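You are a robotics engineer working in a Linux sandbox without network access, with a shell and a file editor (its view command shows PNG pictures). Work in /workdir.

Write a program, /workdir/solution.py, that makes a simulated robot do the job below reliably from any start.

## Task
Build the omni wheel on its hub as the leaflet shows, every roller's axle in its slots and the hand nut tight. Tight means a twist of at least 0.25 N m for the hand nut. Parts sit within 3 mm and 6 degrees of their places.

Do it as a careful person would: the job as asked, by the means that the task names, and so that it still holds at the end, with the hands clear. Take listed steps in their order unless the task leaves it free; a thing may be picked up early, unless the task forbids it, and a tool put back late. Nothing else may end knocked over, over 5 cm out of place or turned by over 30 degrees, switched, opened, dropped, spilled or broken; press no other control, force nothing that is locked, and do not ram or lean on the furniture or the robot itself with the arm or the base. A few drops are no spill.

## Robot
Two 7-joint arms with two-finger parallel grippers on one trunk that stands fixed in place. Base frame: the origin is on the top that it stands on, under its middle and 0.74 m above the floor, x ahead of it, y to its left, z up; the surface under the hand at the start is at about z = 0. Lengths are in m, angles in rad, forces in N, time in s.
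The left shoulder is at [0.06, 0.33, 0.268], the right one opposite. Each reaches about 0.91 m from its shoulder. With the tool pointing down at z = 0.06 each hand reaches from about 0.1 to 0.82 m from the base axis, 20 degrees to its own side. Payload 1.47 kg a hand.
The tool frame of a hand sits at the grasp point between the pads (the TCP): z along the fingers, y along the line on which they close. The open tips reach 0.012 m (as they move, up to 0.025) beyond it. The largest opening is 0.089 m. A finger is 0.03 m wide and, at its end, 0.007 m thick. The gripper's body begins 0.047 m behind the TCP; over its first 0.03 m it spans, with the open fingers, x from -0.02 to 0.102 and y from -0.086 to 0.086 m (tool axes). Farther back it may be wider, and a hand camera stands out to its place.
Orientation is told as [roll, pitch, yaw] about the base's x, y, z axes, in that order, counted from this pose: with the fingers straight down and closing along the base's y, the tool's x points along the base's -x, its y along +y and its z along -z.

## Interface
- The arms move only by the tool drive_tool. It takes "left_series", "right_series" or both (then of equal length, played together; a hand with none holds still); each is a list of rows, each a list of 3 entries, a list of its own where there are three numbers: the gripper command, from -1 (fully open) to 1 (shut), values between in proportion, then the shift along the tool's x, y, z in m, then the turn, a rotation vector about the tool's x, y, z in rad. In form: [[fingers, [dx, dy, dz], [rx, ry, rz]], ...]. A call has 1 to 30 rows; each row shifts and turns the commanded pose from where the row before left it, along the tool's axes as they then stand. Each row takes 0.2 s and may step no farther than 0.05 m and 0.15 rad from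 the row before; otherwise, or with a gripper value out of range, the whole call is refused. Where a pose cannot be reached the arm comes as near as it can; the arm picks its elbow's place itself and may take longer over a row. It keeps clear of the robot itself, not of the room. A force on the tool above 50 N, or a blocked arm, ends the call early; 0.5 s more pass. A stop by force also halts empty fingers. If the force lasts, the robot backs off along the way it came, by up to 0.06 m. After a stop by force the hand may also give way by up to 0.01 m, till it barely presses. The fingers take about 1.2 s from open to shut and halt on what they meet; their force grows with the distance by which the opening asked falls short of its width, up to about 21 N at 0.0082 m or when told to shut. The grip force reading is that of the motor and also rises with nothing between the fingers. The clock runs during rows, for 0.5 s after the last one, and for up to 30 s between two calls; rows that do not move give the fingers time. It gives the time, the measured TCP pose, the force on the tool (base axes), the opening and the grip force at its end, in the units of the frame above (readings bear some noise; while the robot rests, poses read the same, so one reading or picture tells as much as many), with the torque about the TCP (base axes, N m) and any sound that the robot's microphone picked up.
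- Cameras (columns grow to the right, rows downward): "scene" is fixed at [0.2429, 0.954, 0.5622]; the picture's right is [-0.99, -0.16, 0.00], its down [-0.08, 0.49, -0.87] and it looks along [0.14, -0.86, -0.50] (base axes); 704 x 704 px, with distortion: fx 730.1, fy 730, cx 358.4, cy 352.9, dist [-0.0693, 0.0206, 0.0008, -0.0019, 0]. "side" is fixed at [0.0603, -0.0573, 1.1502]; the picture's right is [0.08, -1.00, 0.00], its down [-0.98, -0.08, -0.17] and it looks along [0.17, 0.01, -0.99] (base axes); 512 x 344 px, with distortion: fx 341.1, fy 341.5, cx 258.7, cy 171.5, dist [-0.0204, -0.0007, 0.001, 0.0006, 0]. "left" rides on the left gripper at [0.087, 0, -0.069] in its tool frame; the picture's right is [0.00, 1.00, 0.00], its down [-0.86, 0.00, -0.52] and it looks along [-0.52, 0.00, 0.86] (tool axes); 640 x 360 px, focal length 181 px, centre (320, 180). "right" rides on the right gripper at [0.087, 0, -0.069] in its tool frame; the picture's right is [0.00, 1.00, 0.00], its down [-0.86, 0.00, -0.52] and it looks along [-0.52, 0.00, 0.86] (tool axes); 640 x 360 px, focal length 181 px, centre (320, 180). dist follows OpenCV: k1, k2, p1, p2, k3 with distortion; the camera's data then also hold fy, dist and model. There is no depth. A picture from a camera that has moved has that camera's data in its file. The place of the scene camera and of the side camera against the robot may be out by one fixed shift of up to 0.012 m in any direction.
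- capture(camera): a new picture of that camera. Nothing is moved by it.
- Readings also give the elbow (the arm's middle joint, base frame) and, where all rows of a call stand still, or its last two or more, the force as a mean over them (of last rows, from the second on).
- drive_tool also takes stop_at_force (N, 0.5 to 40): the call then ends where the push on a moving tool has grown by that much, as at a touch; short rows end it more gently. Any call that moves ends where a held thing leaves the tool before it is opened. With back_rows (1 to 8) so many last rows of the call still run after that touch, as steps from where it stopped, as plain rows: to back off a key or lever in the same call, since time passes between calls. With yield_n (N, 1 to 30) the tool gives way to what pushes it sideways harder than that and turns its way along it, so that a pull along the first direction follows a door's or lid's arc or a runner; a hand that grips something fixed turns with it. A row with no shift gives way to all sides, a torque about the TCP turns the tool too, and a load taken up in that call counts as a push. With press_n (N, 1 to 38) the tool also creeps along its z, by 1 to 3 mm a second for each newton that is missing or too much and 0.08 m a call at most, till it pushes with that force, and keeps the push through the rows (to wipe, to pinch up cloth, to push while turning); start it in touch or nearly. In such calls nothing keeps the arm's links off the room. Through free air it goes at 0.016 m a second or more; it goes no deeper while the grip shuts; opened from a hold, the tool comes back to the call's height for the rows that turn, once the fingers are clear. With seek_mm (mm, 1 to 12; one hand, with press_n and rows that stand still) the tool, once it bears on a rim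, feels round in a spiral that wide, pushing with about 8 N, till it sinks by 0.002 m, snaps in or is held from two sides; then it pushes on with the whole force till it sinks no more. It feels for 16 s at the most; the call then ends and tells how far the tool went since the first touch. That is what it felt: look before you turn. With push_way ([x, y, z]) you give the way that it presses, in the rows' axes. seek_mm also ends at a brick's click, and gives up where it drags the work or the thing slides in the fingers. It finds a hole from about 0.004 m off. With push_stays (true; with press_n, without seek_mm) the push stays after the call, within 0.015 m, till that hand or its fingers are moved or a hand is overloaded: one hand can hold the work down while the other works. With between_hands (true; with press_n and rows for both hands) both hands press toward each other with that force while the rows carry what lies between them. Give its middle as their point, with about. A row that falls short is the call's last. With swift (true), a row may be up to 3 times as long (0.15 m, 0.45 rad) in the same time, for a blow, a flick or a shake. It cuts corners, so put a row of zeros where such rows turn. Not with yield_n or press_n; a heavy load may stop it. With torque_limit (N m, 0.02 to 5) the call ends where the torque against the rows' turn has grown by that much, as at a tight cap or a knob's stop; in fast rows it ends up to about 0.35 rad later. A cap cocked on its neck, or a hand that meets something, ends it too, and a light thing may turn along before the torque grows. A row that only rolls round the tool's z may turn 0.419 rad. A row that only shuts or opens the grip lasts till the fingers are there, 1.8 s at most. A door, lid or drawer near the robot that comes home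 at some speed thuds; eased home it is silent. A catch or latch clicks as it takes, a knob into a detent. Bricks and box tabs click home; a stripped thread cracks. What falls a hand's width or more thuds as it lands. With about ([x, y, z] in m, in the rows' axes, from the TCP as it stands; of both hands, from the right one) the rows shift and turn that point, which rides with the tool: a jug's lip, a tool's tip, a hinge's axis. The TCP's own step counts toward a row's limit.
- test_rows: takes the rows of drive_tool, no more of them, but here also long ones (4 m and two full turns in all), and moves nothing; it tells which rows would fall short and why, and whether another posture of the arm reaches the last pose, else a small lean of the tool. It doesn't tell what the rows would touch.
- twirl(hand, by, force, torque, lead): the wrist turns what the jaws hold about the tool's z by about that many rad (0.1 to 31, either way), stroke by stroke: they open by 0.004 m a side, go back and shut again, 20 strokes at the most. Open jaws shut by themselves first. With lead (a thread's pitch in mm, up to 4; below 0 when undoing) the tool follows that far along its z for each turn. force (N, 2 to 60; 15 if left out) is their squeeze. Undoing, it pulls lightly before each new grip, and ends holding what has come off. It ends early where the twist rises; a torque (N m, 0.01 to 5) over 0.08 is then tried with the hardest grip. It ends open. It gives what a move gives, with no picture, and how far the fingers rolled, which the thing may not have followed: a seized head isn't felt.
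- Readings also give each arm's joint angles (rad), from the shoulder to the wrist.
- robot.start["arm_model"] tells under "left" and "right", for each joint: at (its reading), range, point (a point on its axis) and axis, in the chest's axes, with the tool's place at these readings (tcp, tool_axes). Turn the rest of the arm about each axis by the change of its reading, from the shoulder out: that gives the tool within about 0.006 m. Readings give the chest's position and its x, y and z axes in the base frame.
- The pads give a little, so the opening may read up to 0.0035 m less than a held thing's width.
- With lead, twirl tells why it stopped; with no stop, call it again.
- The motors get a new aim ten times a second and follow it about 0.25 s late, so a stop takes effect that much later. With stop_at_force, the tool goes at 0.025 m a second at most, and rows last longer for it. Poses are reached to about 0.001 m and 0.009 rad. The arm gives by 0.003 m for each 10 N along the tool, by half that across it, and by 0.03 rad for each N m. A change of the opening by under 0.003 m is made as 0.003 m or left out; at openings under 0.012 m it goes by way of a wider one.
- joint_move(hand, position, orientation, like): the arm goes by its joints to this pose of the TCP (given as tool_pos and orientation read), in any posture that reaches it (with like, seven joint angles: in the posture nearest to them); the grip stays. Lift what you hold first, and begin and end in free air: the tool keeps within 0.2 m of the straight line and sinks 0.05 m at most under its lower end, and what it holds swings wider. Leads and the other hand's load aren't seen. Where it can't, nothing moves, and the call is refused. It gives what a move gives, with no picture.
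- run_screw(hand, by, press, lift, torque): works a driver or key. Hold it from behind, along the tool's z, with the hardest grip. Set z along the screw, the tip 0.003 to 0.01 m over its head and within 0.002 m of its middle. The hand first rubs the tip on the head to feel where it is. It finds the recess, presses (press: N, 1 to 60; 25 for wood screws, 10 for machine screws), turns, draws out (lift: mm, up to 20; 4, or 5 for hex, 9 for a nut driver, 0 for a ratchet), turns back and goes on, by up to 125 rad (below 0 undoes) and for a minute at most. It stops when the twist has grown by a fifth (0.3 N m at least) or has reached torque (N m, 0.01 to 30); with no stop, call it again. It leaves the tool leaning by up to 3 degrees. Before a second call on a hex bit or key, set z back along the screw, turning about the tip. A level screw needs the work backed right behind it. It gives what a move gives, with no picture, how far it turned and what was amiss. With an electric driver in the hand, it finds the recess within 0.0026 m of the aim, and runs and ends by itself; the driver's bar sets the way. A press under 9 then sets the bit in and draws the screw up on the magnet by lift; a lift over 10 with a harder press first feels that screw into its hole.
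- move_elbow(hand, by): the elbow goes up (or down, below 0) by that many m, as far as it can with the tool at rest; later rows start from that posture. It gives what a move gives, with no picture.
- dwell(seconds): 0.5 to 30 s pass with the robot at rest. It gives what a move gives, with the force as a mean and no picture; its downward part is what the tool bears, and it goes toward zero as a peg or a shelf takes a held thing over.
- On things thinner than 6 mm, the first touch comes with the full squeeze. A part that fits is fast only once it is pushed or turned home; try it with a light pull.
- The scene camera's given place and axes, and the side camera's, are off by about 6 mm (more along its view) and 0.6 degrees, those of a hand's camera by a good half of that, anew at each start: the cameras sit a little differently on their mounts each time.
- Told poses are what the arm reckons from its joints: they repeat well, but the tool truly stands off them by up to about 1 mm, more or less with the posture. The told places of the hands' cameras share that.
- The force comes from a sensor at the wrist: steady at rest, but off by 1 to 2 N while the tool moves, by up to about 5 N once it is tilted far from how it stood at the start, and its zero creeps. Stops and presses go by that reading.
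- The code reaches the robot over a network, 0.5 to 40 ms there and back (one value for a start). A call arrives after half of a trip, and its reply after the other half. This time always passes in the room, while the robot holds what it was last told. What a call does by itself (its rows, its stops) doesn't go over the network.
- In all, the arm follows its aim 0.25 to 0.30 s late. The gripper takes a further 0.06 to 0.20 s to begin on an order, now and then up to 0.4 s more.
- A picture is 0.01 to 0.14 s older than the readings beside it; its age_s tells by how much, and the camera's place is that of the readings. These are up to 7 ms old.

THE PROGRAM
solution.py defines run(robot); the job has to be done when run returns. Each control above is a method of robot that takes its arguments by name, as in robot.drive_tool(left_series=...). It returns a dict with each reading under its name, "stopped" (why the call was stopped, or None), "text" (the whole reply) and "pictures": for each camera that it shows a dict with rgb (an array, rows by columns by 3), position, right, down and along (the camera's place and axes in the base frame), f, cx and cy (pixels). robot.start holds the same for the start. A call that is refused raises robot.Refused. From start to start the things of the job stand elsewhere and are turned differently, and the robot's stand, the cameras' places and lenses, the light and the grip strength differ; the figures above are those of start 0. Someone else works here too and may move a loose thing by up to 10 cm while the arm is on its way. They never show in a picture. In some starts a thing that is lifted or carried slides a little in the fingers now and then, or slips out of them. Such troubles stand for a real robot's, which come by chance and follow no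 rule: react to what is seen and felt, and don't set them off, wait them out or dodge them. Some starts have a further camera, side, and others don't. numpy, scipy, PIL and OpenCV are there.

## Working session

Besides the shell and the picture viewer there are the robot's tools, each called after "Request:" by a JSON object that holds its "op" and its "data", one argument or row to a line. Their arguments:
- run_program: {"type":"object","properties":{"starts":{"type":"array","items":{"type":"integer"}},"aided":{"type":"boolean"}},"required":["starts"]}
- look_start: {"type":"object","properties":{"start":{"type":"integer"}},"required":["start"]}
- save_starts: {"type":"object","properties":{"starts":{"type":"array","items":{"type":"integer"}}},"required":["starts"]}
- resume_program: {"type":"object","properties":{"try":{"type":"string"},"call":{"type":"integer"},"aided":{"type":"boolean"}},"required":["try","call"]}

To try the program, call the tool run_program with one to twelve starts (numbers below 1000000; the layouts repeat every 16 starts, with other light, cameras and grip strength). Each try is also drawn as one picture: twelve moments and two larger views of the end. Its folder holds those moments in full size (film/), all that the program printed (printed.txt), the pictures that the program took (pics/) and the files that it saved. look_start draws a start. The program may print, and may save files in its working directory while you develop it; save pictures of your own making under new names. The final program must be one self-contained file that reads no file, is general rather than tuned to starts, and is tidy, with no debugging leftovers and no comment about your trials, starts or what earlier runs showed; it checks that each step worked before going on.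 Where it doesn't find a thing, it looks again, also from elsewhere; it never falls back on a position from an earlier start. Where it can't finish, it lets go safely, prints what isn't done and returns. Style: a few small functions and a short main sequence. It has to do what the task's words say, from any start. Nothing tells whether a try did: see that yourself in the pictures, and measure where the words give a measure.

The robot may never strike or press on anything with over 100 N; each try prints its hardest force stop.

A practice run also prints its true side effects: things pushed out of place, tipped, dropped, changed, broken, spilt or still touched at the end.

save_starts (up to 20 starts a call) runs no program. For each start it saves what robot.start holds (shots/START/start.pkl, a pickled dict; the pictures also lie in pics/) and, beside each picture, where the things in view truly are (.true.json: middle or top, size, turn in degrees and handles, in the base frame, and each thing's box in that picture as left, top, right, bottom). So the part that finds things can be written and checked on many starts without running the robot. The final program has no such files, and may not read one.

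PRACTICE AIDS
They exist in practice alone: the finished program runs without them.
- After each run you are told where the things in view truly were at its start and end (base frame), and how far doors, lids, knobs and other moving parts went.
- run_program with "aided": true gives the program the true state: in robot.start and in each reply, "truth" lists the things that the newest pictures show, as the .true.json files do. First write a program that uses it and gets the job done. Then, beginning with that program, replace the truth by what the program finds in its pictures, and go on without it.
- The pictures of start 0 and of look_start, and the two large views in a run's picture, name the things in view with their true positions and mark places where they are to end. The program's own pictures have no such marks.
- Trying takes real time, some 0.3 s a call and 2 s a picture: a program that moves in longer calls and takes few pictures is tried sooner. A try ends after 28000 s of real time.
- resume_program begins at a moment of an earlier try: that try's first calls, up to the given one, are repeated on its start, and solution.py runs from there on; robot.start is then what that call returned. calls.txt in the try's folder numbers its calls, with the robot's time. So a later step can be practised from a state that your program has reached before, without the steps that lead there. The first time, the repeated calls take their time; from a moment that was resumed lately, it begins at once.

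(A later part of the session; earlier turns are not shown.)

```bash
cd /workdir; cat dev/head.py dev/shapes.py dev/motion.py
```

```text
"""Builds the omni wheel: spider, four rollers, double spider, four rollers, top spider, washer, hand nut."""
from collections import Counter
from copy import copy
from dataclasses import dataclass
from itertools import product

import cv2
import numpy as np
from numpy import pi
from numpy.linalg import inv, norm
from scipy.ndimage import map_coordinates
from scipy.spatial import cKDTree
from scipy.spatial.transform import Rotation

UP = np.array([0.0, 0.0, 1.0])
DOWN = np.diag([-1.0, 1.0, -1.0, 1.0])
CRUISE = 0.16


class Mishap(Exception):
    """A step did not work; it can be tried again."""


class Unfinished(Exception):
    """The job cannot be carried on."""


# ---------------------------------------------------------------- poses

def pose(position, rotation=np.eye(3)):
    T = np.eye(4)
    T[:3, :3], T[:3, 3] = rotation, position
    return T


def turn(vector):
    return Rotation.from_rotvec(vector).as_matrix()


def shift(x=0.0, y=0.0, z=0.0):
    return pose([x, y, z])


def spin(x=0.0, y=0.0, z=0.0):
    return pose([0, 0, 0], turn([x, y, z]))


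def flat(x, y, z=0.0, yaw=0.0):
    return shift(x, y, z) @ spin(z=yaw)


def twist(v):
    return pose(v[:3], turn(v[3:]))


def untwist(T):
    return np.r_[T[:3, 3], Rotation.from_matrix(T[:3, :3]).as_rotvec()]


def carry(T, points):
    return np.asarray(points) @ T[:3, :3].T + T[:3, 3]


def heading(T):
    return np.arctan2(T[1, 0], T[0, 0])


def wrap(angle, period=2 * pi):
    return (angle + period / 2) % period - period / 2


def apart(A, B):
    return norm(A[:2, 3] - B[:2, 3])


def askew(A, B):
    return norm(untwist(inv(A) @ B)[3:])


# ---------------------------------------------------------------- what the things look like

def arc(radius, start=0.0, end=2 * pi, n=73):
    a = np.linspace(start, end, n)
    return np.c_[radius * np.cos(a), radius * np.sin(a)]


def box(x, y):
    return np.array([(x, -y), (x, y), (-x, y), (-x, -y), (x, -y)])


def cross_plate(phase):
    """A spider's plate: a disc with four windows."""
    corner = np.arcsin(0.02265 / 0.0606)
    quarter = np.vstack([(0.029, -0.02265), (0.029, 0.02265), arc(0.0606, corner, pi / 2 - corner, 16)])
    ring = np.vstack([quarter @ turn([0, 0, phase + k * pi / 2])[:2, :2].T for k in range(4)])
    return np.vstack([ring, ring[:1]])


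def resample(chain, n, axes=3):
    """Evenly spaced points of a chain, and its direction at each, reckoned by its first columns."""
    along = np.r_[0, np.cumsum(norm(np.diff(chain[:, :axes], axis=0), axis=1))]
    at = lambda s: np.array([np.interp(s, along, column) for column in chain.T]).T
    s = (np.arange(n) + 0.5) * along[-1] / n
    ahead = (at(s + along[-1] * 1e-4) - at(s - along[-1] * 1e-4))[:, :axes]
    return at(s), ahead / norm(ahead, axis=1)[:, None]


def edge(chain, n, wall=0.0):
    """Samples (place, direction, height of the wall below) of the edge of a face that lies left of the chain."""
    return np.c_[*resample(np.array(chain), n), np.full(n, wall)]


def rim(chain, z, wall, n):
    return edge(np.c_[chain, np.full(len(chain), z)], n, wall)


def spider_rim(phase, z, wall):
    E = rim(cross_plate(phase), z, wall, 200)
    return E[abs(norm(E[:, :2], axis=1) - 0.0523) > 0.0035]


def slab(chain, z, step=0.004):
    """Points all over a level face."""
    size = abs(chain).max()
    grid = np.mgrid[-size:size:step, -size:size:step].reshape(2, -1).T
    inside = [cv2.pointPolygonTest(chain.astype(np.float32), tuple(p), False) > 0 for p in grid]
    xy = np.vstack([grid[inside], resample(chain, int(8 * size / step) + 8)[0]])
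    return np.c_[xy, np.full(len(xy), z)]


def girth(s):
    return np.sqrt(0.0616 ** 2 - s ** 2) - 0.0471


def lathe(stations, radii, n):
    return np.vstack([np.c_[np.full(n, s), arc(r, n=n)] for s, r in zip(stations, radii)])


@dataclass(eq=False)
class Kind:
    name: str
    colour: tuple          # bounds of log brightness, red over green and green over blue, against the table
    tint: tuple            # the mix of red, green and blue in which it stands out; None for bare metal
    footprint: np.ndarray
    level: float           # the footprint's height
    period: float          # the turn after which it looks the same
    rim: np.ndarray
    solid: np.ndarray
    rest: float = 0.0      # the height of its frame when it lies on the table


def grey(darkest, lightest):
    return (darkest, -0.30, -0.42), (lightest, -0.05, -0.10)


BORE = box(0.0104, 0.0104)[::-1]
STATIONS = np.linspace(-0.0214, 0.0214, 11)
BARREL = lathe(STATIONS, girth(STATIONS) + 0.0003, 61)
LOBES = arc(1.0) * (0.0179 + 0.0014 * np.cos(np.linspace(0, 12 * pi, 73)))[:, None]
FORKS = [slab(box(0.002, 0.007), 0.026) + (x, y, 0) for x in (-0.068, -0.0165, 0.0165, 0.068)
         for y in (-0.0855, -0.0285, 0.0285, 0.0855)]
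FINGER = np.vstack([edge([(0.015, 0.052, -0.0058), (0.015, 0.052, 0.0082)], 8),
                    edge([(0.0141, 0.0508, 0.0112), (0.0141, 0.048, 0.0112)], 4),
                    edge([(0.011, 0.0451, 0.0112), (-0.012, 0.0451, 0.0112)], 10),
                    edge([(-0.0156, 0.0451, 0.0092), (-0.0156, 0.0451, -0.0088)], 8)])
PLATE = slab(box(0.055, 0.055), 0.008)
POST = np.vstack([slab(box(0.01, 0.01), 0.084), slab(arc(0.005), 0.103)])
SHEET = np.array([(0.193 * k, y, 0.265 * k) for k in np.linspace(0, 1, 34) for y in np.linspace(-0.215, 0.215, 44)])

HUB = Kind('hub', grey(-2, -0.18), (-1, 0, 0), box(0.055, 0.055), 0.008, pi / 2,
           np.vstack([rim(box(0.055, 0.055), 0.0078, 0.0078, 140), rim(arc(0.025)[::-1], 0.0362, 0.0, 50)]),
           np.vstack([PLATE, slab(arc(0.03), 0.036), POST]))
LOWER = Kind('lower spider', ((-2, -2, -2), (2, -0.3, -0.45)), (-1, 0, 1), cross_plate(0), 0.007, pi / 2,
             np.vstack([spider_rim(0, 0.009, 0.009), rim(BORE, 0.009, 0.009, 24)]), slab(cross_plate(0), 0.009))
DOUBLE = Kind('double spider', ((-0.25, -0.3, -0.42), (2, -0.03, -0.04)), (0, 0, 0.6), cross_plate(pi / 4), 0.026, pi / 2,
              np.vstack([spider_rim(pi / 4, 0.026, 0.009), rim(BORE, 0.026, 0.026, 24)]),
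              np.vstack([slab(cross_plate(pi / 4), 0.026), slab(cross_plate(0), 0.004)]))
TOP = Kind('top spider', ((-2, 0.22, 0.08), (2, 2, 1.2)), (1, 0, -0.7), cross_plate(pi / 4), 0.004, pi / 2,
           np.vstack([spider_rim(pi / 4, 0.004, 0.004), rim(BORE, 0.015, 0.015, 24)]),
           np.vstack([slab(cross_plate(pi / 4), 0.004), slab(arc(0.0213), 0.015)]))
ROLLER = Kind('roller', grey(-3, -0.5), (-1, 0, 0),
              np.vstack([np.c_[STATIONS, -girth(STATIONS)], np.c_[-STATIONS, girth(STATIONS)]]), 0.016, pi, None,
              np.vstack([lathe(STATIONS, girth(STATIONS), 17), lathe([-0.029, 0.029], [0.0025] * 2, 5)]), 0.0145)
WASHER = Kind('washer', ((-0.7, -0.3, -0.5), (2, -0.04, 0.15)), None, arc(0.018), 0.007, 0.0,
              np.vstack([rim(arc(0.0176), 0.009, 0.009, 48), rim(arc(0.0056)[::-1], 0.009, 0.0, 12)]),
              slab(arc(0.018), 0.009))
NUT = Kind('hand nut', ((-2, 0.25, -0.5), (2, 2, 0.12)), (1.5, -1.5, 0), arc(0.0182), 0.012, pi / 3,
           np.vstack([rim(LOBES, 0.0173, 0.0113, 60), rim(arc(0.0046)[::-1], 0.0173, 0.0, 12)]), slab(LOBES, 0.018))
RACK = Kind('rack', grey(-0.5, 0.4), (-1, 0, 1), box(0.0785, 0.116), 0.004, pi,
            rim(box(0.0785, 0.116), 0.004, 0.004, 160), np.vstack([slab(box(0.0785, 0.116), 0.004, 0.006), *FORKS]))
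BALL = Kind('ball', ((-2, -1, 0.9), (2, 0.1, 5)), None, arc(0.033), 0.037, 0.0, None,
            np.vstack([slab(arc(0.036), 0.07), slab(arc(0.072), 0.02)]))
LEAFLET = Kind('leaflet', grey(0.0, 2), None, box(0.006, 0.21) + (0.006, 0), 0.005, 2 * pi, None, SHEET)
TRUNK = Kind('trunk', None, None, None, 0.0, 0.0, None,
             np.vstack([slab(arc(0.056), 0.055), slab(box(0.078, 0.03), 0.108), slab(arc(0.022), 0.4)]))
FINGERS = Kind('open fingers', None, (-0.35,) * 3, None, 0.0, 0.0,
               np.vstack([FINGER, FINGER * (1, -1, 1, -1, 1, -1, 1)]), None)
ALIKE = {DOUBLE: (LEAFLET, RACK), WASHER: (LEAFLET, RACK, DOUBLE)}
WOOD = (-0.9, -0.09, -0.15), (0.6, 0.12, 0.2)


@dataclass(eq=False)
class Thing:
    kind: Kind
    T: np.ndarray

    def points(self):
        return carry(self.T, self.kind.solid)


def tip_reach(width):
    """How far the finger tips stand beyond the TCP at this opening."""
    return np.interp(width, [0, 0.015, 0.029, 0.04, 0.057, 0.07, 0.0888],
                     [0.0244, 0.025, 0.0248, 0.0242, 0.0218, 0.0187, 0.0122])


def hand_boxes(width):
    """One half of the hand as boxes (x, x, y, y, z, z) in the tool frame."""
    y, z = width / 2, tip_reach(width)
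    return np.array([(-0.015, 0.015, y, y + 0.0072, z - 0.02, z),
                     (-0.015, 0.015, y, y + 0.0125, z - 0.04, z - 0.012),
                     (-0.015, 0.015, y - 0.002, y + 0.019, z - 0.06, z - 0.035),
                     (-0.015, 0.015, y - 0.002, y + 0.031, z - 0.075, z - 0.053),
                     (-0.015, 0.015, 0.0, y + 0.044, -0.08, z - 0.066),
                     (-0.022, 0.022, 0.0, 0.055, -0.1, -0.046),
                     (0.0, 0.104, 0.0, 0.022, -0.1, -0.047)])


# ---------------------------------------------------------------- moving

def lean_and_yaw(T):
    """Splits a tool pose into its lean from the vertical (a rotation vector) and its yaw."""
    axis = np.cross(UP, -T[:3, 2])
    lean = axis * np.arccos(np.clip(-T[2, 2], -1, 1)) / max(norm(axis), 1e-9)
    R = turn(-lean) @ T[:3, :3]
    return lean, np.arctan2(-R[1, 0], -R[0, 0])


def raised(T, height):
    """The pose drawn back along the tool until it is at least this high."""
    return T @ shift(z=min(0.0, (height - T[2, 3]) / T[2, 2]))


def line(start, goal, step=0.04):
    d = goal[:3, 3] - start[:3, 3]
    r = Rotation.from_matrix(goal[:3, :3] @ start[:3, :3].T).as_rotvec()
    n = int(max(norm(d) / step, norm(r) / 0.14)) + 1
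    return [pose(start[:3, 3] + d * k / n, turn(r * k / n) @ start[:3, :3]) for k in range(1, n + 1)]


class Arm:
    def __init__(self, robot, side):
        self.robot, self.side = robot, side
        self.sign = 1 if side == 'left' else -1
        self.base = np.array([0.06, 0.33 * self.sign])
        self.home = flat(0.28, 0.58 * self.sign, 0.28, 2.6 * self.sign) @ DOWN
        self.mount, self.grip, self.verdicts = np.eye(4), -1.0, {}
        self.read(robot.start)
        self.aim = self.T

    def read(self, reply):
        get = lambda name: reply[f'{self.side}_{name}']
        self.T = pose(get('tool_pos'), Rotation.from_euler('xyz', get('orientation')).as_matrix()) @ DOWN
        self.width, self.joints = get('grip_width'), get('joint angles')
        self.reply = reply  #dbg
        return reply

    def look(self):
        return View(self.robot.capture(camera=self.side)['pictures'][self.side], self)

    def polar(self, T, wrist=pi):
        """Distance and bearing from the arm's base, height, wrist angle and lean."""
        d = T[:2, 3] - self.base
        lean, yaw = lean_and_yaw(T)
        bearing = np.arctan2(d[1], d[0])
        return np.r_[norm(d), bearing, T[2, 3], wrist + wrap(self.sign * (yaw - bearing) - wrist), lean]

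    def unpolar(self, q):
        xy = self.base + q[0] * np.array([np.cos(q[1]), np.sin(q[1])])
        return pose([*xy, q[2]], turn(q[4:]) @ turn([0, 0, q[1] + self.sign * q[3]])) @ DOWN

    def route(self, goal, height=CRUISE):
        """Up to the given height, round the arm's base within the wrist's range, and down to the goal."""
        first, last = raised(self.aim, height), raised(goal, height)
        a, b = self.polar(first, self.joints[6] + pi), self.polar(last)
        d = b - a
        length = np.hypot(norm(d[[0, 2]]), max(a[0], b[0]) * d[1])
        n = int(max(length / 0.04, (abs(d[1] + self.sign * d[3]) + norm(d[4:])) / 0.14)) + 1
        return line(self.aim, first) + [self.unpolar(a + d * k / n) for k in range(1, n + 1)] + line(last, goal)

    def series(self, path, grip):
        steps = [untwist(inv(A) @ B).tolist() for A, B in zip([self.aim] + path, path)]
        return {self.side + '_series': [[grip, step[:3], step[3:]] for step in steps]}

    def reaches(self, goal, opening):
        key = landmark(goal)
        if key not in self.verdicts:
            path = self.route(goal)
            text = self.robot.test_rows(**self.series(path[::-1][::len(path) // 8 + 1][::-1], command(opening)))['text']
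            self.verdicts[key] = 'fall short' not in text or 'another posture' in text and 'would meet' not in text
            note('test', self.side, mm(goal), self.polar(goal).round(2), text[:200])  #dbg
        return self.verdicts[key]

    def shun(self, goal):
        self.verdicts[landmark(goal)] = False

    def arrive(self, reply, goal):
        """Takes note of a move's end; tells why it fell short of the goal, if it did."""
        self.read(reply)
        trouble = reply['stopped'] or next((key for key in reply if 'out of reach' in key), None)
        self.aim = self.T if trouble else goal
        if trouble: note('stopped', trouble[:110], mm(self.T), reply[self.side + '_force'], self.width)  #dbg
        return trouble

    def drive(self, path, **options):
        for i in range(0, len(path), 30):
            rows = path[i:i + 30]
            trouble = self.arrive(self.robot.drive_tool(**self.series(rows, self.grip), **options), rows[-1])
            if trouble:
                return trouble

    def swing(self, goal):
        """Goes to the goal by the joints, into a posture with the elbow up."""
        q = self.polar(goal)
        angles = Rotation.from_matrix((goal @ DOWN)[:3, :3]).as_euler('xyz')
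        try:
            trouble = self.arrive(self.robot.joint_move(
                hand=self.side, position=goal[:3, 3].tolist(), orientation=angles.tolist(),
                like=[-self.sign * q[1], -0.2, 0.0, 2.0, 0.0, 1.3, q[3] - pi]), goal)
        except self.robot.Refused:
            note('swing refused', mm(goal), q)  #dbg
            trouble = self.drive(self.route(goal, goal[2, 3]))
        if trouble:
            raise Mishap(trouble)

    def follow(self, path):
        stopped = self.drive(path)
        if stopped:
            raise Mishap(stopped)

    def move(self, goal, step=0.04):
        self.follow(line(self.aim, goal, step))

    def feel(self, goal, force=4):
        """Goes straight to the goal, or to a touch; tells how far above the goal it ends."""
        trouble = self.drive(line(self.aim, goal, 0.003), stop_at_force=force)
        if trouble and 'force' not in trouble:
            raise Mishap(trouble)
        return self.T[2, 3] - goal[2, 3]

    def seek(self):
        """Feels round for the way down and presses the held part home."""
        self.drive([self.aim] * 2, press_n=5, seek_mm=3, push_way=(-UP @ self.aim[:3, :3]).tolist())
        self.aim = self.T

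    def settle(self, goal):
        """Approaches the goal afresh till the arm's play leaves the tool right over it."""
        for _ in range(5):
            self.follow(line(self.aim, shift(0.002, 0.002, 0.003) @ goal) + [goal])
            if apart(self.T, goal) < 0.0005:
                break

    def twirl(self, by, torque):
        """Turns a nut stroke by stroke along its thread; tells why it stopped, if it did."""
        reply = self.read(self.robot.twirl(hand=self.side, by=by, torque=torque, lead=float(np.sign(by)) * 1.5))
        self.aim, self.grip = self.T, command(self.width)
        note('twirl', by, reply['stopped'], reply['fingers rolled'], mm(self.T), self.width, reply['time'])  #dbg
        return reply['stopped'] or ''

    def jaws(self, opening):
        self.grip = command(opening)
        self.drive([self.aim])


def landmark(T):
    return tuple(np.round(np.r_[T[:3, 3] / 0.01, T[:3, 0] / 0.1, T[:3, 2] / 0.1]))


def command(opening):
    return float(np.clip(1 - 2 * opening / 0.0888, -1, 1))
```

```bash
cd /workdir; cat dev/plan.py
```

```text
# ---------------------------------------------------------------- choosing grips

@dataclass(eq=False)
class Grip:
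    cost: float
    hand: np.ndarray       # the tool's pose in the part's frame
    width: float
    opening: float
    square: bool           # whether it is exact enough to fit the part

    def room(self, tool, points):
        return min(clearance(tool, gap, points) for gap in (self.opening, self.width))


def tip_frames(kind):
    """Places for the finger tips on a part, each with its cost and whether it is a square grip."""
    for pitch, along in product((0, 0.15, -0.15, 0.3, -0.3, 0.45, -0.45), (0, 0.007, -0.007)):
        cost, leaning = 3 * abs(pitch) + 60 * abs(along), DOWN @ spin(y=pitch)
        if kind is ROLLER:
            for yaw, extra in ((pi / 2, 0), (0, 0), (pi / 6, 0.5), (-pi / 6, 0.5), (pi / 3, 1), (-pi / 3, 1)):
                yield cost + extra, spin(z=yaw) @ leaning @ shift(along, 0, 0.006), yaw == pi / 2 and pitch == 0
                if not extra:
                    yield cost + 1, spin(z=yaw) @ leaning @ shift(1.5 * along, 0, 0.003), False
        else:
            floor, yaw = {DOUBLE: (0.014, pi / 4), TOP: (0.0055, 0), NUT: (0.004, pi / 3)}.get(kind, (0.0015, 0))
            lowest = floor + 0.015 * abs(np.sin(pitch)) - along * np.sin(pitch)
            yield cost, flat(0, 0, lowest, yaw) @ leaning @ shift(along), kind is not NUT or pitch == along == 0


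def grips(kind):
    for cost, tips, square in tip_frames(kind):
        x, y, z = carry(inv(tips), kind.solid).T
        between, deep = y[(abs(x) < 0.0175) & (z < -0.001)], y[(abs(x) < 0.014) & (z < -0.0025)]
        if len(deep) and 0.025 < np.ptp(between) < min(0.065, np.ptp(deep) + 0.0005):
            width = np.ptp(between)
            hand = tips @ shift(0, (max(between) + min(between)) / 2, -tip_reach(width))
            yield Grip(cost, hand, width, width + 0.014, square)
            yield Grip(cost + 0.7, hand, width, width + 0.007, square)


def stances(kind):
    """Turns of a part's frame that leave it the same."""
    if kind is ROLLER:
        return [spin(z=yaw) @ spin(x=roll) for yaw in (0, pi) for roll in (0, 0.15, -0.15, 0.3, -0.3, 0.45, -0.45)]
    return [spin(z=yaw) for yaw in np.arange(0, 6.2, kind.period or pi / 6)]


def clearance(tool, opening, points):
    """The least gap between the hand, on its way along its own axis, and the points or the table."""
    b = hand_boxes(opening)
    x, y, z = carry(inv(tool), points).T[:, :, None]
    gaps = np.max([b[:, 0] - x, x - b[:, 1], b[:, 2] - abs(y), abs(y) - b[:, 3], z - b[:, 5]], axis=0)
    height = tool[2, 3] + np.min(b[:, :2] * tool[2, 0], axis=1) - b[:, 3] * abs(tool[2, 1]) + b[:, 5] * tool[2, 2]
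    return min(gaps.min(initial=1.0), height.min() + 0.001)


def strain(arm, tool):
    """A guess at how awkward a pose is for the arm."""
    offset = tool[:2, 3] - arm.base
    wrist = arm.sign * (np.arctan2(-tool[1, 0], -tool[0, 0]) - np.arctan2(offset[1], offset[0])) % (2 * pi)
    reach = norm(offset - 0.3 * tool[:2, 2])
    room = min(norm(tool[:2, 3] + x * tool[:2, 0] - arm.base * (1, -1)) for x in (0, 0.06))
    return (25 * max(0, 0.25 - reach, reach - 0.68) + 40 * max(0, 0.2 - room)
            + 30 * max(0, abs(wrist - pi) - 2.65) + 10 * max(0, 0.2 - norm(offset)) * abs(wrist - pi)
            + 1.5 * norm(tool[:2, 2]))


def lies_on(upper, lower):
    """Whether lifting the lower thing would take the upper one along."""
    a, b = upper.points(), lower.points()
    distance, nearest = cKDTree(b[:, :2]).query(a[:, :2])
    rise = (a - b[nearest])[distance < 0.002, 2]
    return len(rise) > 0 and rise.mean() > 0.003


def near(things, T, radius):
    points = np.vstack([thing.points() for thing in things])
    return points[norm(points[:, :2] - T[:2, 3], axis=1) < radius]
```

```bash
cd /workdir; cat dev/job.py
```

```text
# ---------------------------------------------------------------- the job

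ORDER = [LOWER] + 4 * [ROLLER] + [DOUBLE] + 4 * [ROLLER] + [TOP, WASHER, NUT]
STACK = {LOWER: 0.0362, DOUBLE: 0.0452, TOP: 0.0712, WASHER: 0.0862, NUT: 0.0952}    # heights of their undersides
DECKS = {LOWER: (0.0, 0.009), DOUBLE: (pi / 4, 0.026)}                               # windows' turn, top face
STUD_TOP = 0.103
TIGHT = 0.5             # N m, twice the least twist that counts as tight


class Bench:
    """The two arms and what is known of the things on the table."""

    def __init__(self, robot):
        self.robot = robot
        self.arms = [Arm(robot, 'left'), Arm(robot, 'right')]
        self.active = self.arms[0]
        self.load, self.held = None, None       # the part in the active hand, and its pose in the tool's frame
        self.fixed, self.loose, self.built = [], [], []
        self.scene = None                       # where the last trouble arose

    def things(self, but=None):
        return [thing for thing in self.fixed + self.loose + self.built if thing is not but]

    def use(self, arm):
        """Sends the other arm home."""
        for other in self.arms:
            if other is not arm and apart(other.aim, other.home) > 0.001:
                self.active = other
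                self.travel(other.home)
        self.active = arm or self.active

    def travel(self, goal):
        """Takes the hand over the things to the goal: along a level path with a load, else by the joints."""
        arm = self.active
        sheet = np.vstack([thing.points() for thing in self.fixed if thing.kind is LEAFLET] or [np.zeros((0, 3))])
        for height in (CRUISE, 0.2, 0.25, 0.3):
            path = arm.route(goal, height)
            if min(clearance(T, 0.1, sheet) for T in path if T[2, 3] > height - 0.001) > 0.02:
                break
        if self.load or apart(arm.aim, goal) + 0.1 * askew(arm.aim, goal) < 0.1:
            return arm.follow(path)
        arm.move(raised(arm.aim, height + 0.03))
        arm.swing(raised(goal, height + 0.03))
        arm.move(goal)

    # ------------------------------------------------------------ finding the things

    def overview(self, arm, places):
        self.use(arm)
        arm.jaws(0.0888)
        views = []
        for x, y, yaw in places:
            self.travel(flat(x, y * arm.sign, 0.24, yaw * arm.sign) @ DOWN)
            views.append(arm.look())
        return views

    def circle(self, place, heights):
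        """Pictures from four sides of a place."""
        arm, views = self.active, []
        for wrist, height in zip((4.0, 5.4, 2.4, 0.9), heights):
            q = arm.polar(flat(np.clip(place[0, 3], 0.18, 0.5), place[1, 3], height) @ DOWN)
            tool = arm.unpolar(np.r_[np.clip(q[0], 0.23, 0.68), q[1:3], wrist, q[4:]]) @ shift(-0.02)
            if arm.reaches(tool, 0.0888):
                self.travel(tool)
                views.append(arm.look())
        return views or [arm.look()]

    def calibrate(self):
        """Finds the hub, and from pictures round it where each camera truly sits and where each arm meets the hub."""
        views, hubs = [], []
        for place in ((0.3, 0.1, pi), (0.3, -0.1, 2.4), (0.4, 0.3, pi)):
            views += self.overview(self.arms[0], [place])
            fits = [fit(HUB, T, views, (0.01, 0.01, 0.004, 0, 0, 0.1)) for _, T in candidates(HUB, views)[:4]]
            hubs = [flat(*T[:2, 3], 0.0, heading(T)) for T, share in fits if share > 0.5]
            if hubs:
                break
        else:
            raise Unfinished('the hub was not found')
        for arm in self.arms:
            self.use(arm)
            views = self.circle(hubs[0], (0.15, 0.19, 0.19, 0.15))
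            arm.hub, share = fit(HUB, hubs[0], views, (0.01, 0.01, 0, 0, 0, 0.1), spans=(8, 6, 4, 3, 2, 1.5, 1.5),
                                 calibrating=True)
            note('calib', arm.side, mm(arm.hub), untwist(arm.mount) * 1000, share)  #dbg
            if share < 0.5:
                raise Unfinished('the hub was not seen well enough')
            hubs = [arm.hub]
        self.fixed, self.scene = [Thing(HUB, hubs[0]), Thing(TRUNK, np.eye(4))], hubs[0]

    def survey(self, turned=0.0):
        """Looks over the whole table and lists what lies on it."""
        places = [(0.2, 0.1, 2.6), (0.45, 0.1, pi), (0.45, 0.45, pi), (0.22, 0.52, 3.6)]
        arms = sorted(self.arms, key=lambda arm: arm is not self.active)
        views = [view for arm in arms for view in self.overview(arm, np.add(places, (0, 0, turned)))]
        for kind in (LEAFLET, RACK, BALL):
            if all(thing.kind is not kind for thing in self.fixed):
                self.fixed += find(kind, views, self.fixed)
        self.loose = []
        for kind, count in self.missing().items():
            self.loose += find(kind, views, self.masks(kind), count)

    def missing(self):
        """How many parts of each kind have no known place."""
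        return Counter(ORDER) - Counter(thing.kind for thing in self.built + self.loose)

    def search(self, place):
        """Looks closely for missing parts that lie on or against other things near a place."""
        self.use(min(self.arms, key=lambda arm: abs(norm(place[:2, 3] - arm.base) - 0.42)))
        self.active.jaws(0.0888)
        views = self.circle(place, [0.2] * 4)
        for kind in self.missing():
            due = kind is ORDER[len(self.built)] and kind is not NUT
            seats = [seat for _, seat in self.seats(kind, self.active)] if due else []
            T = hunt(kind, views, self.things(), place[:2, 3], seats)
            if T is not None:
                filled = [seat for seat in seats if apart(T, seat) < 0.004 and abs(T - seat)[2, 3] < 0.002]
                (self.built if filled else self.loose).append(Thing(kind, (filled or [T])[0]))

    def on_wheel(self, thing):
        return thing.T[2, 3] > 0.025 and apart(thing.T, self.fixed[0].T) < 0.07

    def masks(self, kind, but=None):
        """The things that could be mistaken for this kind."""
        alike = (HUB, TRUNK, LEAFLET, *((DOUBLE, RACK) if kind is WASHER else (kind,)))
        return [thing for thing in self.fixed + self.loose if thing.kind in alike and thing is not but] + self.built

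    def spot_again(self, thing, views):
        """Adds a close view and brings a loose thing's pose up to date; tells whether it still lies as planned."""
        planned, view = thing.T, self.active.look()
        for points in [carry(self.active.hub, PLATE)] + [other.points() for other in self.loose + self.built]:
            view.hide(points, sparing=planned[:3, 3])
        views.append(view)
        thing.T = refine(thing.kind, planned, views)[0]
        share = support(thing.kind, thing.T, view)
        note('again', mm(thing.T), untwist(inv(planned) @ thing.T) * 1000, share)  #dbg
        show(view, [(thing.kind, thing.T)], 'again' if share >= 0.4 else 'lost')  #dbg
        if share < 0.4:
            found = find(thing.kind, [view], self.masks(thing.kind, thing), centre=planned[:2, 3], half=(0.15, 0.15))
            if not found:
                raise Mishap('it is not where it was')
            thing.T = found[0].T
        return share >= 0.4 and apart(thing.T, planned) < 0.008 and askew(thing.T, planned) < 0.2

    def in_hand(self, grip):
        """Checks that the part is still held as it was taken, and allows for a slide. Gives the view."""
        arm, taken, view = self.active, self.active.T @ self.held, self.active.look()
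        T, share = fit(self.load.kind, taken, [view], (0.0005, 0, 0.004, 0.02, 0.03, 0.02), arm.T, (9, 6, 4, 2, 1.5))
        note('in hand', (inv(arm.T) @ T - self.held)[:3, 3] * 1000, untwist(inv(arm.T) @ T @ inv(self.held))[3:] * 1000, round(share, 2), arm.width)  #dbg
        show(view, [(self.load.kind, T)], 'held')  #dbg
        if abs(arm.width - grip.width) > 0.004 or share < 0.25 or askew(T, taken) > 0.12:
            raise Mishap('it has shifted in the fingers')
        if norm((T - taken)[:3, 3]) > 0.0025:
            self.held = pose(carry(inv(arm.T), T[:3, 3]), self.held[:3, :3])
        return view

    def sight_spider(self, view):
        """Where the last spider sits in its play on the post."""
        spider, post = self.spider(), carry(self.active.hub, POST)
        view.hide(np.vstack([post, np.c_[post[:, :2], np.full(len(post), spider.points()[:, 2].max())]]))
        view.hide(carry(self.active.T @ self.held, ROLLER.solid))
        T, share = fit(spider.kind, spider.T, [view], (0.001, 0.001, 0, 0, 0, 0.05))
        note('spider', untwist(inv(spider.T) @ T) * 1000, share)  #dbg
        show(view, [(spider.kind, T)], 'spider')  #dbg
        return T if share > 0.3 else spider.T

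    # ------------------------------------------------------------ planning a move

    def spider(self):
        return [thing for thing in self.built if thing.kind in DECKS][-1]

    def seats(self, kind, arm):
        """Poses, with their costs, in which a part of this kind goes on next."""
        if kind is not ROLLER:
            return [(0.0, arm.hub @ shift(z=STACK[kind]) @ stance) for stance in stances(kind)]
        spider = self.spider()
        phase, deck = DECKS[spider.kind]
        windows = [spider.T @ spin(z=phase + k * pi / 2) @ shift(0.0471, 0, deck - 0.003) for k in range(4)]
        return [(cost, window @ spin(z=way)) for window in windows for cost, way in ((0.0, pi / 2), (1.5, -pi / 2))
                if all(norm((window - thing.T)[:3, 3]) > 0.01 for thing in self.built)]

    def spots(self, thing):
        """Poses, with their costs, in which a part can be laid aside for either arm."""
        points = np.vstack([other.points()[::3, :2] for other in self.things(thing)])
        size = norm(thing.kind.solid[:, :2], axis=1).max()
        places = []
        for xy in np.mgrid[0.16:0.52:0.02, -0.3:0.3:0.02].reshape(2, -1).T:
            room = norm(points - xy, axis=1).min() - size
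            if room > 0.015:
                reach = max(abs(norm(xy - arm.base) - 0.42) for arm in self.arms)
                places.append((30 * max(0, 0.04 - room) + 10 * max(0.1, reach) + norm(xy - thing.T[:2, 3]), *xy))
        return [(cost, flat(x, y, thing.kind.rest, yaw))
                for cost, x, y in sorted(places)[:6] for yaw in np.arange(6) * pi / 3]

    def target(self, thing, hand, width, targets):
        """The easiest of the targets that the active hand reaches, and at which it has room."""
        arm = self.active
        rated = [(cost + strain(arm, T @ hand), T) for cost, T in targets]
        for cost, T in sorted(rated, key=lambda pair: pair[0]):
            tool = shift(z=0.01) @ T @ hand
            if (cost < 7 and clearance(tool, width + 0.007, near(self.things(thing), T, 0.16)) > 0.001
                    and arm.reaches(tool, width)):
                return T

    def choose(self, things, needed):
        """The easiest way to take one of these things to its seat, if it is needed, or else to a free spot."""
        kind, options = things[0].kind, []
        ways, turns = list(grips(kind)), stances(kind)
        for arm, grip in product(self.arms, ways):
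            seats = self.seats(kind, arm) if grip.square and needed else []
            onward = min((cost + strain(arm, T @ grip.hand) for cost, T in seats), default=99)
            for thing, stance in product(things, turns):
                cost = grip.cost + strain(arm, thing.T @ stance @ grip.hand) + 0.5 * (arm is not self.active)
                cost += 20 * min(apart(thing.T, arm.hub), 0.12)
                options += [(cost + onward, arm, thing, stance, grip, seats), (cost + 5, arm, thing, stance, grip, [])]
        around = {thing: near(self.things(thing), thing.T, 0.16) for thing in things}
        for cost, arm, thing, stance, grip, seats in sorted(options, key=lambda option: option[0]):
            tool = thing.T @ stance @ grip.hand
            if cost < 20 and grip.room(tool, around[thing]) > 0.002:
                self.use(arm)
                if arm.reaches(tool, grip.opening) and arm.reaches(raised(tool, CRUISE + 0.03), grip.opening):
                    target = self.target(thing, grip.hand, grip.width, seats or self.spots(thing))
                    if target is not None:
                        thing.T = thing.T @ stance
                        note('PLAN', kind.name, arm.side, round(cost, 1), mm(thing.T), untwist(inv(DOWN) @ grip.hand).round(2), round(grip.width, 3), round(grip.opening, 3), 'seat' if seats else 'spot', mm(target), arm.polar(tool).round(2), arm.polar(target @ grip.hand).round(2), arm.reply['time'])  #dbg
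                        return thing, grip, target, bool(seats)
        raise Mishap('there is no way to take it')

    # ------------------------------------------------------------ handling

    def approach(self, thing, grip):
        """Brings the open hand over the thing, looking twice; tells whether it still lies as planned."""
        arm, views = self.active, []
        arm.jaws(grip.opening)
        overhead = raised(thing.T @ grip.hand, CRUISE + 0.03)
        lookout = overhead @ shift(-0.06)
        roomy = strain(arm, lookout) < 1 and clearance(lookout, 0.1, near(self.fixed, lookout, 0.2)) > 0.02
        self.travel(lookout if roomy and arm.reaches(lookout, grip.opening) else overhead)
        around = near(self.things(thing), thing.T, 0.16)
        as_planned = lambda: self.spot_again(thing, views) and grip.room(thing.T @ grip.hand, around) > 0.0005
        if not as_planned():
            return False
        self.travel(thing.T @ grip.hand @ shift(z=-0.04))
        return as_planned()

    def take(self, thing, grip):
        arm, tool = self.active, thing.T @ grip.hand
        arm.settle(tool @ shift(z=-0.03))
        if arm.feel(tool, 5) > 0.002:
            raise Mishap('the fingers met something')
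        self.load, self.held = thing, inv(arm.T) @ thing.T
        self.held[1, 3] = inv(grip.hand)[1, 3]
        arm.jaws(0.0)
        note('grasp', grip.width, arm.width, mm(arm.T), (arm.T - tool)[:3, 3] * 1000)  #dbg
        if arm.width < 0.02 or grip.square and abs(arm.width - grip.width) > 0.004:
            self.let_go(grip.opening)
            self.loose.remove(thing)
            raise Mishap('the fingers missed it')

    def lift(self):
        """Raises the gripped part: out from under the wheel's rim, or clear of the stud if it lies on the wheel."""
        arm, points = self.active, self.load.points()
        overhang = 0.065 - norm(points[points[:, 2] < STACK[LOWER], :2] - arm.hub[:2, 3], axis=1).min(initial=1.0)
        if self.built and overhang > 0:
            arm.move(shift(*(self.load.T - arm.hub)[:2, 3] * overhang / apart(self.load.T, arm.hub), 0.002) @ arm.aim, 0.005)
        clear = STUD_TOP + 0.012 - self.load.T[2, 3] if self.on_wheel(self.load) else 0.0
        arm.move(shift(z=max(0.03, clear)) @ arm.aim, 0.015)

    def let_go(self, opening=0.0):
        arm = self.active
        arm.jaws(max(opening, arm.width + 0.007))
        self.load, self.held = None, None
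        arm.move(arm.aim @ shift(z=-0.03), 0.015)

    def lay_aside(self, spot):
        tool = spot @ inv(self.held)
        self.travel(shift(z=0.03) @ tool)
        self.active.feel(shift(z=-0.004) @ tool)
        self.load.T = spot
        self.let_go()

    def lower_in_window(self, grip, seat, deck):
        """Lowers the roller into its window till the fingers almost touch the spider; gives the window's place."""
        arm = self.active
        for nudge in (0.0, 0.0013, -0.0013):
            self.travel(pose([*arm.hub[:2, 3], deck + 0.135], (seat @ inv(self.held))[:3, :3]))
            place = self.sight_spider(self.in_hand(grip)) @ inv(self.spider().T) @ seat
            tool = place @ shift(nudge) @ inv(self.held)
            tool[2, 3] = deck + tip_reach(grip.width) + 0.0012
            arm.move(shift(z=0.08) @ tool)
            for _ in range(2):
                arm.settle(shift(z=0.018) @ tool)
                left = arm.feel(tool, 3)
                note('lowered', left * 1000, untwist(inv(tool) @ arm.T) * 1000)  #dbg
                if left < 0.002:
                    return place
        raise Mishap('it does not enter its window')

    def seat_roller(self, grip, seat):
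        """Lets the roller, held by its axle's ends, down into the slots."""
        arm, deck = self.active, self.spider().points()[:, 2].max()
        place = self.lower_in_window(grip, seat, deck)
        arm.jaws(grip.width + 0.007)
        self.gauge(deck)
        self.load.T = place
        self.let_go()
        show(arm.look(), [(ROLLER, place)], 'check')  #dbg

    def gauge(self, deck):
        """Shuts the fingers just above the spider: only with the axle down in its slots do they reach the barrel."""
        arm, tool = self.active, self.active.aim
        for opening, expected in ((0.052, 0.052), (0.036, 0.043)):
            arm.move(pose([*tool[:2, 3], deck + tip_reach(expected) + 0.0012], tool[:3, :3]))
            arm.jaws(opening)
            note('check', arm.width, (arm.T[2, 3] - deck - tip_reach(arm.width)) * 1000, arm.reply[arm.side + '_force'], arm.reply['time'])  #dbg
            if abs(arm.width - expected) > 0.003:
                raise Mishap('its axle is not in the slots')

    def level_spider(self):
        """Presses the last spider home, with a finger on either side of the post."""
        arm, spider = self.active, self.spider()
        tools = [T @ shift(z=DECKS[spider.kind][1] + tip_reach(0.03)) @ DOWN
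                 for T in (arm.hub @ shift(z=STACK[spider.kind]) @ stance for stance in stances(HUB))]
        tool = min(tools, key=lambda T: strain(arm, T))
        arm.jaws(0.03)
        self.travel(shift(z=0.07) @ tool)
        arm.feel(shift(z=-0.002) @ tool)
        arm.move(shift(z=0.07) @ tool)

    def lower_on_post(self, grip, seat):
        """Brings a part with a bore down over the stud till it touches; tells how far above its seat that is."""
        arm, above = self.active, shift(z=STUD_TOP + 0.006 - seat[2, 3]) @ seat
        if apart(arm.aim @ self.held, seat) > 0.01:
            self.travel(above @ inv(self.held))
        else:
            arm.move(above @ inv(self.held), 0.01)
        self.in_hand(grip)
        arm.settle(above @ inv(self.held))
        left = arm.feel(shift(z=-0.003) @ seat @ inv(self.held)) - 0.003
        note('lowered', left * 1000, untwist(inv(seat @ inv(self.held)) @ arm.T) * 1000)  #dbg
        return left

    def slide_on(self, grip, seat):
        """Puts a spider or the washer on the stack."""
        arm = self.active
        for _ in range(3):
            if self.lower_on_post(grip, seat) > 0.0015:
                arm.seek()
                note('sought', untwist(inv(seat @ inv(self.held)) @ arm.T) * 1000)  #dbg
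            if abs((arm.T @ self.held - seat)[2, 3]) < 0.004:
                self.load.T = seat
                return self.let_go()
        raise Mishap('it does not go down the post')

    def screw_on(self, grip, seat):
        """Runs the nut down the stud, following its height by eye, till it is tight."""
        arm = self.active
        for by in (4, 12, 12, 12, 12, 12, 12):
            stopped = arm.twirl(by, TIGHT)
            if arm.width < grip.width:
                arm.jaws(grip.opening)
            view = arm.look()
            T, share = fit(NUT, arm.T @ self.held, [view], (0.0005, 0.0005, 0.005, 0, 0, 0.2), spans=(9, 6, 4, 2, 1.5))
            note('check', mm(T), share)  #dbg
            show(view, [(NUT, T)], 'nut')  #dbg
            if 'nothing' in stopped and share < 0.4:
                raise Mishap('it fell off the stud')
            if 'torque asked' in stopped:
                if T[2, 3] - seat[2, 3] > 0.003:
                    break
                return self.let_go()
            self.held = inv(grip.hand)
            arm.move(flat(*seat[:2, 3], max(T[2, 3], seat[2, 3]), heading(arm.T @ self.held)) @ grip.hand)
        arm.twirl(-31, 2 * TIGHT)
        if arm.width > grip.width + 0.004:
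            self.let_go()
            raise Unfinished('the hand nut neither gets tight nor comes off')
        arm.jaws(0.0)
        raise Mishap('it does not run down the stud')

    def unload(self):
        """Sets down whatever is still held."""
        arm = self.active
        if self.load:
            arm.jaws(0.0)
            spot = self.target(self.load, inv(self.held), arm.width, self.spots(self.load)) if arm.width > 0.02 else None
            self.let_go() if spot is None else self.lay_aside(spot)

    def deliver(self, thing, grip, seat):
        """Takes the gripped part to its seat and fits it there."""
        if thing.kind is NUT:
            if apart(thing.T, seat) > 0.002 or thing.T[2, 2] < np.cos(0.08):
                self.lift()
                self.lower_on_post(grip, seat)
            self.screw_on(grip, seat)
        else:
            self.lift()
            (self.seat_roller if thing.kind is ROLLER else self.slide_on)(grip, seat)
        self.loose.remove(thing)
        self.built.append(thing)

    def due(self, kind):
        """The things of which one is taken next: the parts of this kind, or first what lies on them or on the wheel."""
        things = list(filter(self.on_wheel, self.loose))[:1] or [thing for thing in self.loose if thing.kind is kind]
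        if not things:
            raise Mishap('it was not found')
        burdens = {thing: [other for other in self.loose if lies_on(other, thing) and other is not thing] for thing in things}
        return [thing for thing in things if not burdens[thing]] or burdens[things[0]][:1]

    def advance(self, kind):
        """Makes one move toward fitting a part of this kind."""
        things = self.due(kind)
        self.scene = things[0].T
        thing, grip, target, final = self.choose(things, things[0].kind is kind)
        source, goal = thing.T @ grip.hand, shift(z=0.01) @ target @ grip.hand
        try:
            if self.approach(thing, grip):
                self.take(thing, grip)
                if final:
                    self.deliver(thing, grip, target)
                else:
                    self.lift()
                    self.lay_aside(target)
        except Mishap as mishap:
            self.scene = self.active.T if self.load else thing.T
            self.active.shun(goal if self.load and 'out of reach' in str(mishap) else source)
            raise

    def recover(self, attempt):
        """Empties the hand and takes stock afresh."""
        self.unload()
        self.survey(0.7 * (attempt % 3 - 1))
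        if attempt % 3 == 2:
            self.loose = [thing for thing in self.loose if apart(thing.T, self.scene) > 0.03]
        places = [self.scene] + [thing.T for thing in self.fixed if thing.kind in (HUB, RACK, BALL)]
        for k, place in enumerate(places):
            if self.missing() and all(apart(place, other) > 0.05 for other in places[:k]):
                self.search(place)
        if ORDER[len(self.built)] is ROLLER and apart(self.scene, self.fixed[0].T) < 0.1:
            if not any(map(self.on_wheel, self.loose)):
                self.level_spider()

    def install(self, step):
        """Fits the part of this step of the leaflet."""
        kind, troubled = ORDER[step], False
        for attempt in range(10):
            try:
                if troubled:
                    self.recover(attempt)
                troubled = False
                if len(self.built) == step:
                    self.advance(kind)
            except Mishap as mishap:
                print(f'{kind.name}: {mishap}')
                troubled = True
            if len(self.built) > step:
                return
        raise Unfinished(f'the {kind.name} could not be fitted')


def run(robot):
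    bench = Bench(robot)
    try:
        bench.use(None)
        bench.calibrate()
        bench.survey()
        for step in range(len(ORDER)):
            bench.install(step)
        print('The wheel is built.')
    except (Unfinished, Mishap) as reason:
        print(f'Not finished: {reason}. Left to fit:', ', '.join(kind.name for kind in ORDER[len(bench.built):]))
    try:
        bench.unload()
        bench.use(None)
    except Mishap as mishap:
        print(f'The hands could not be drawn back: {mishap}')
```

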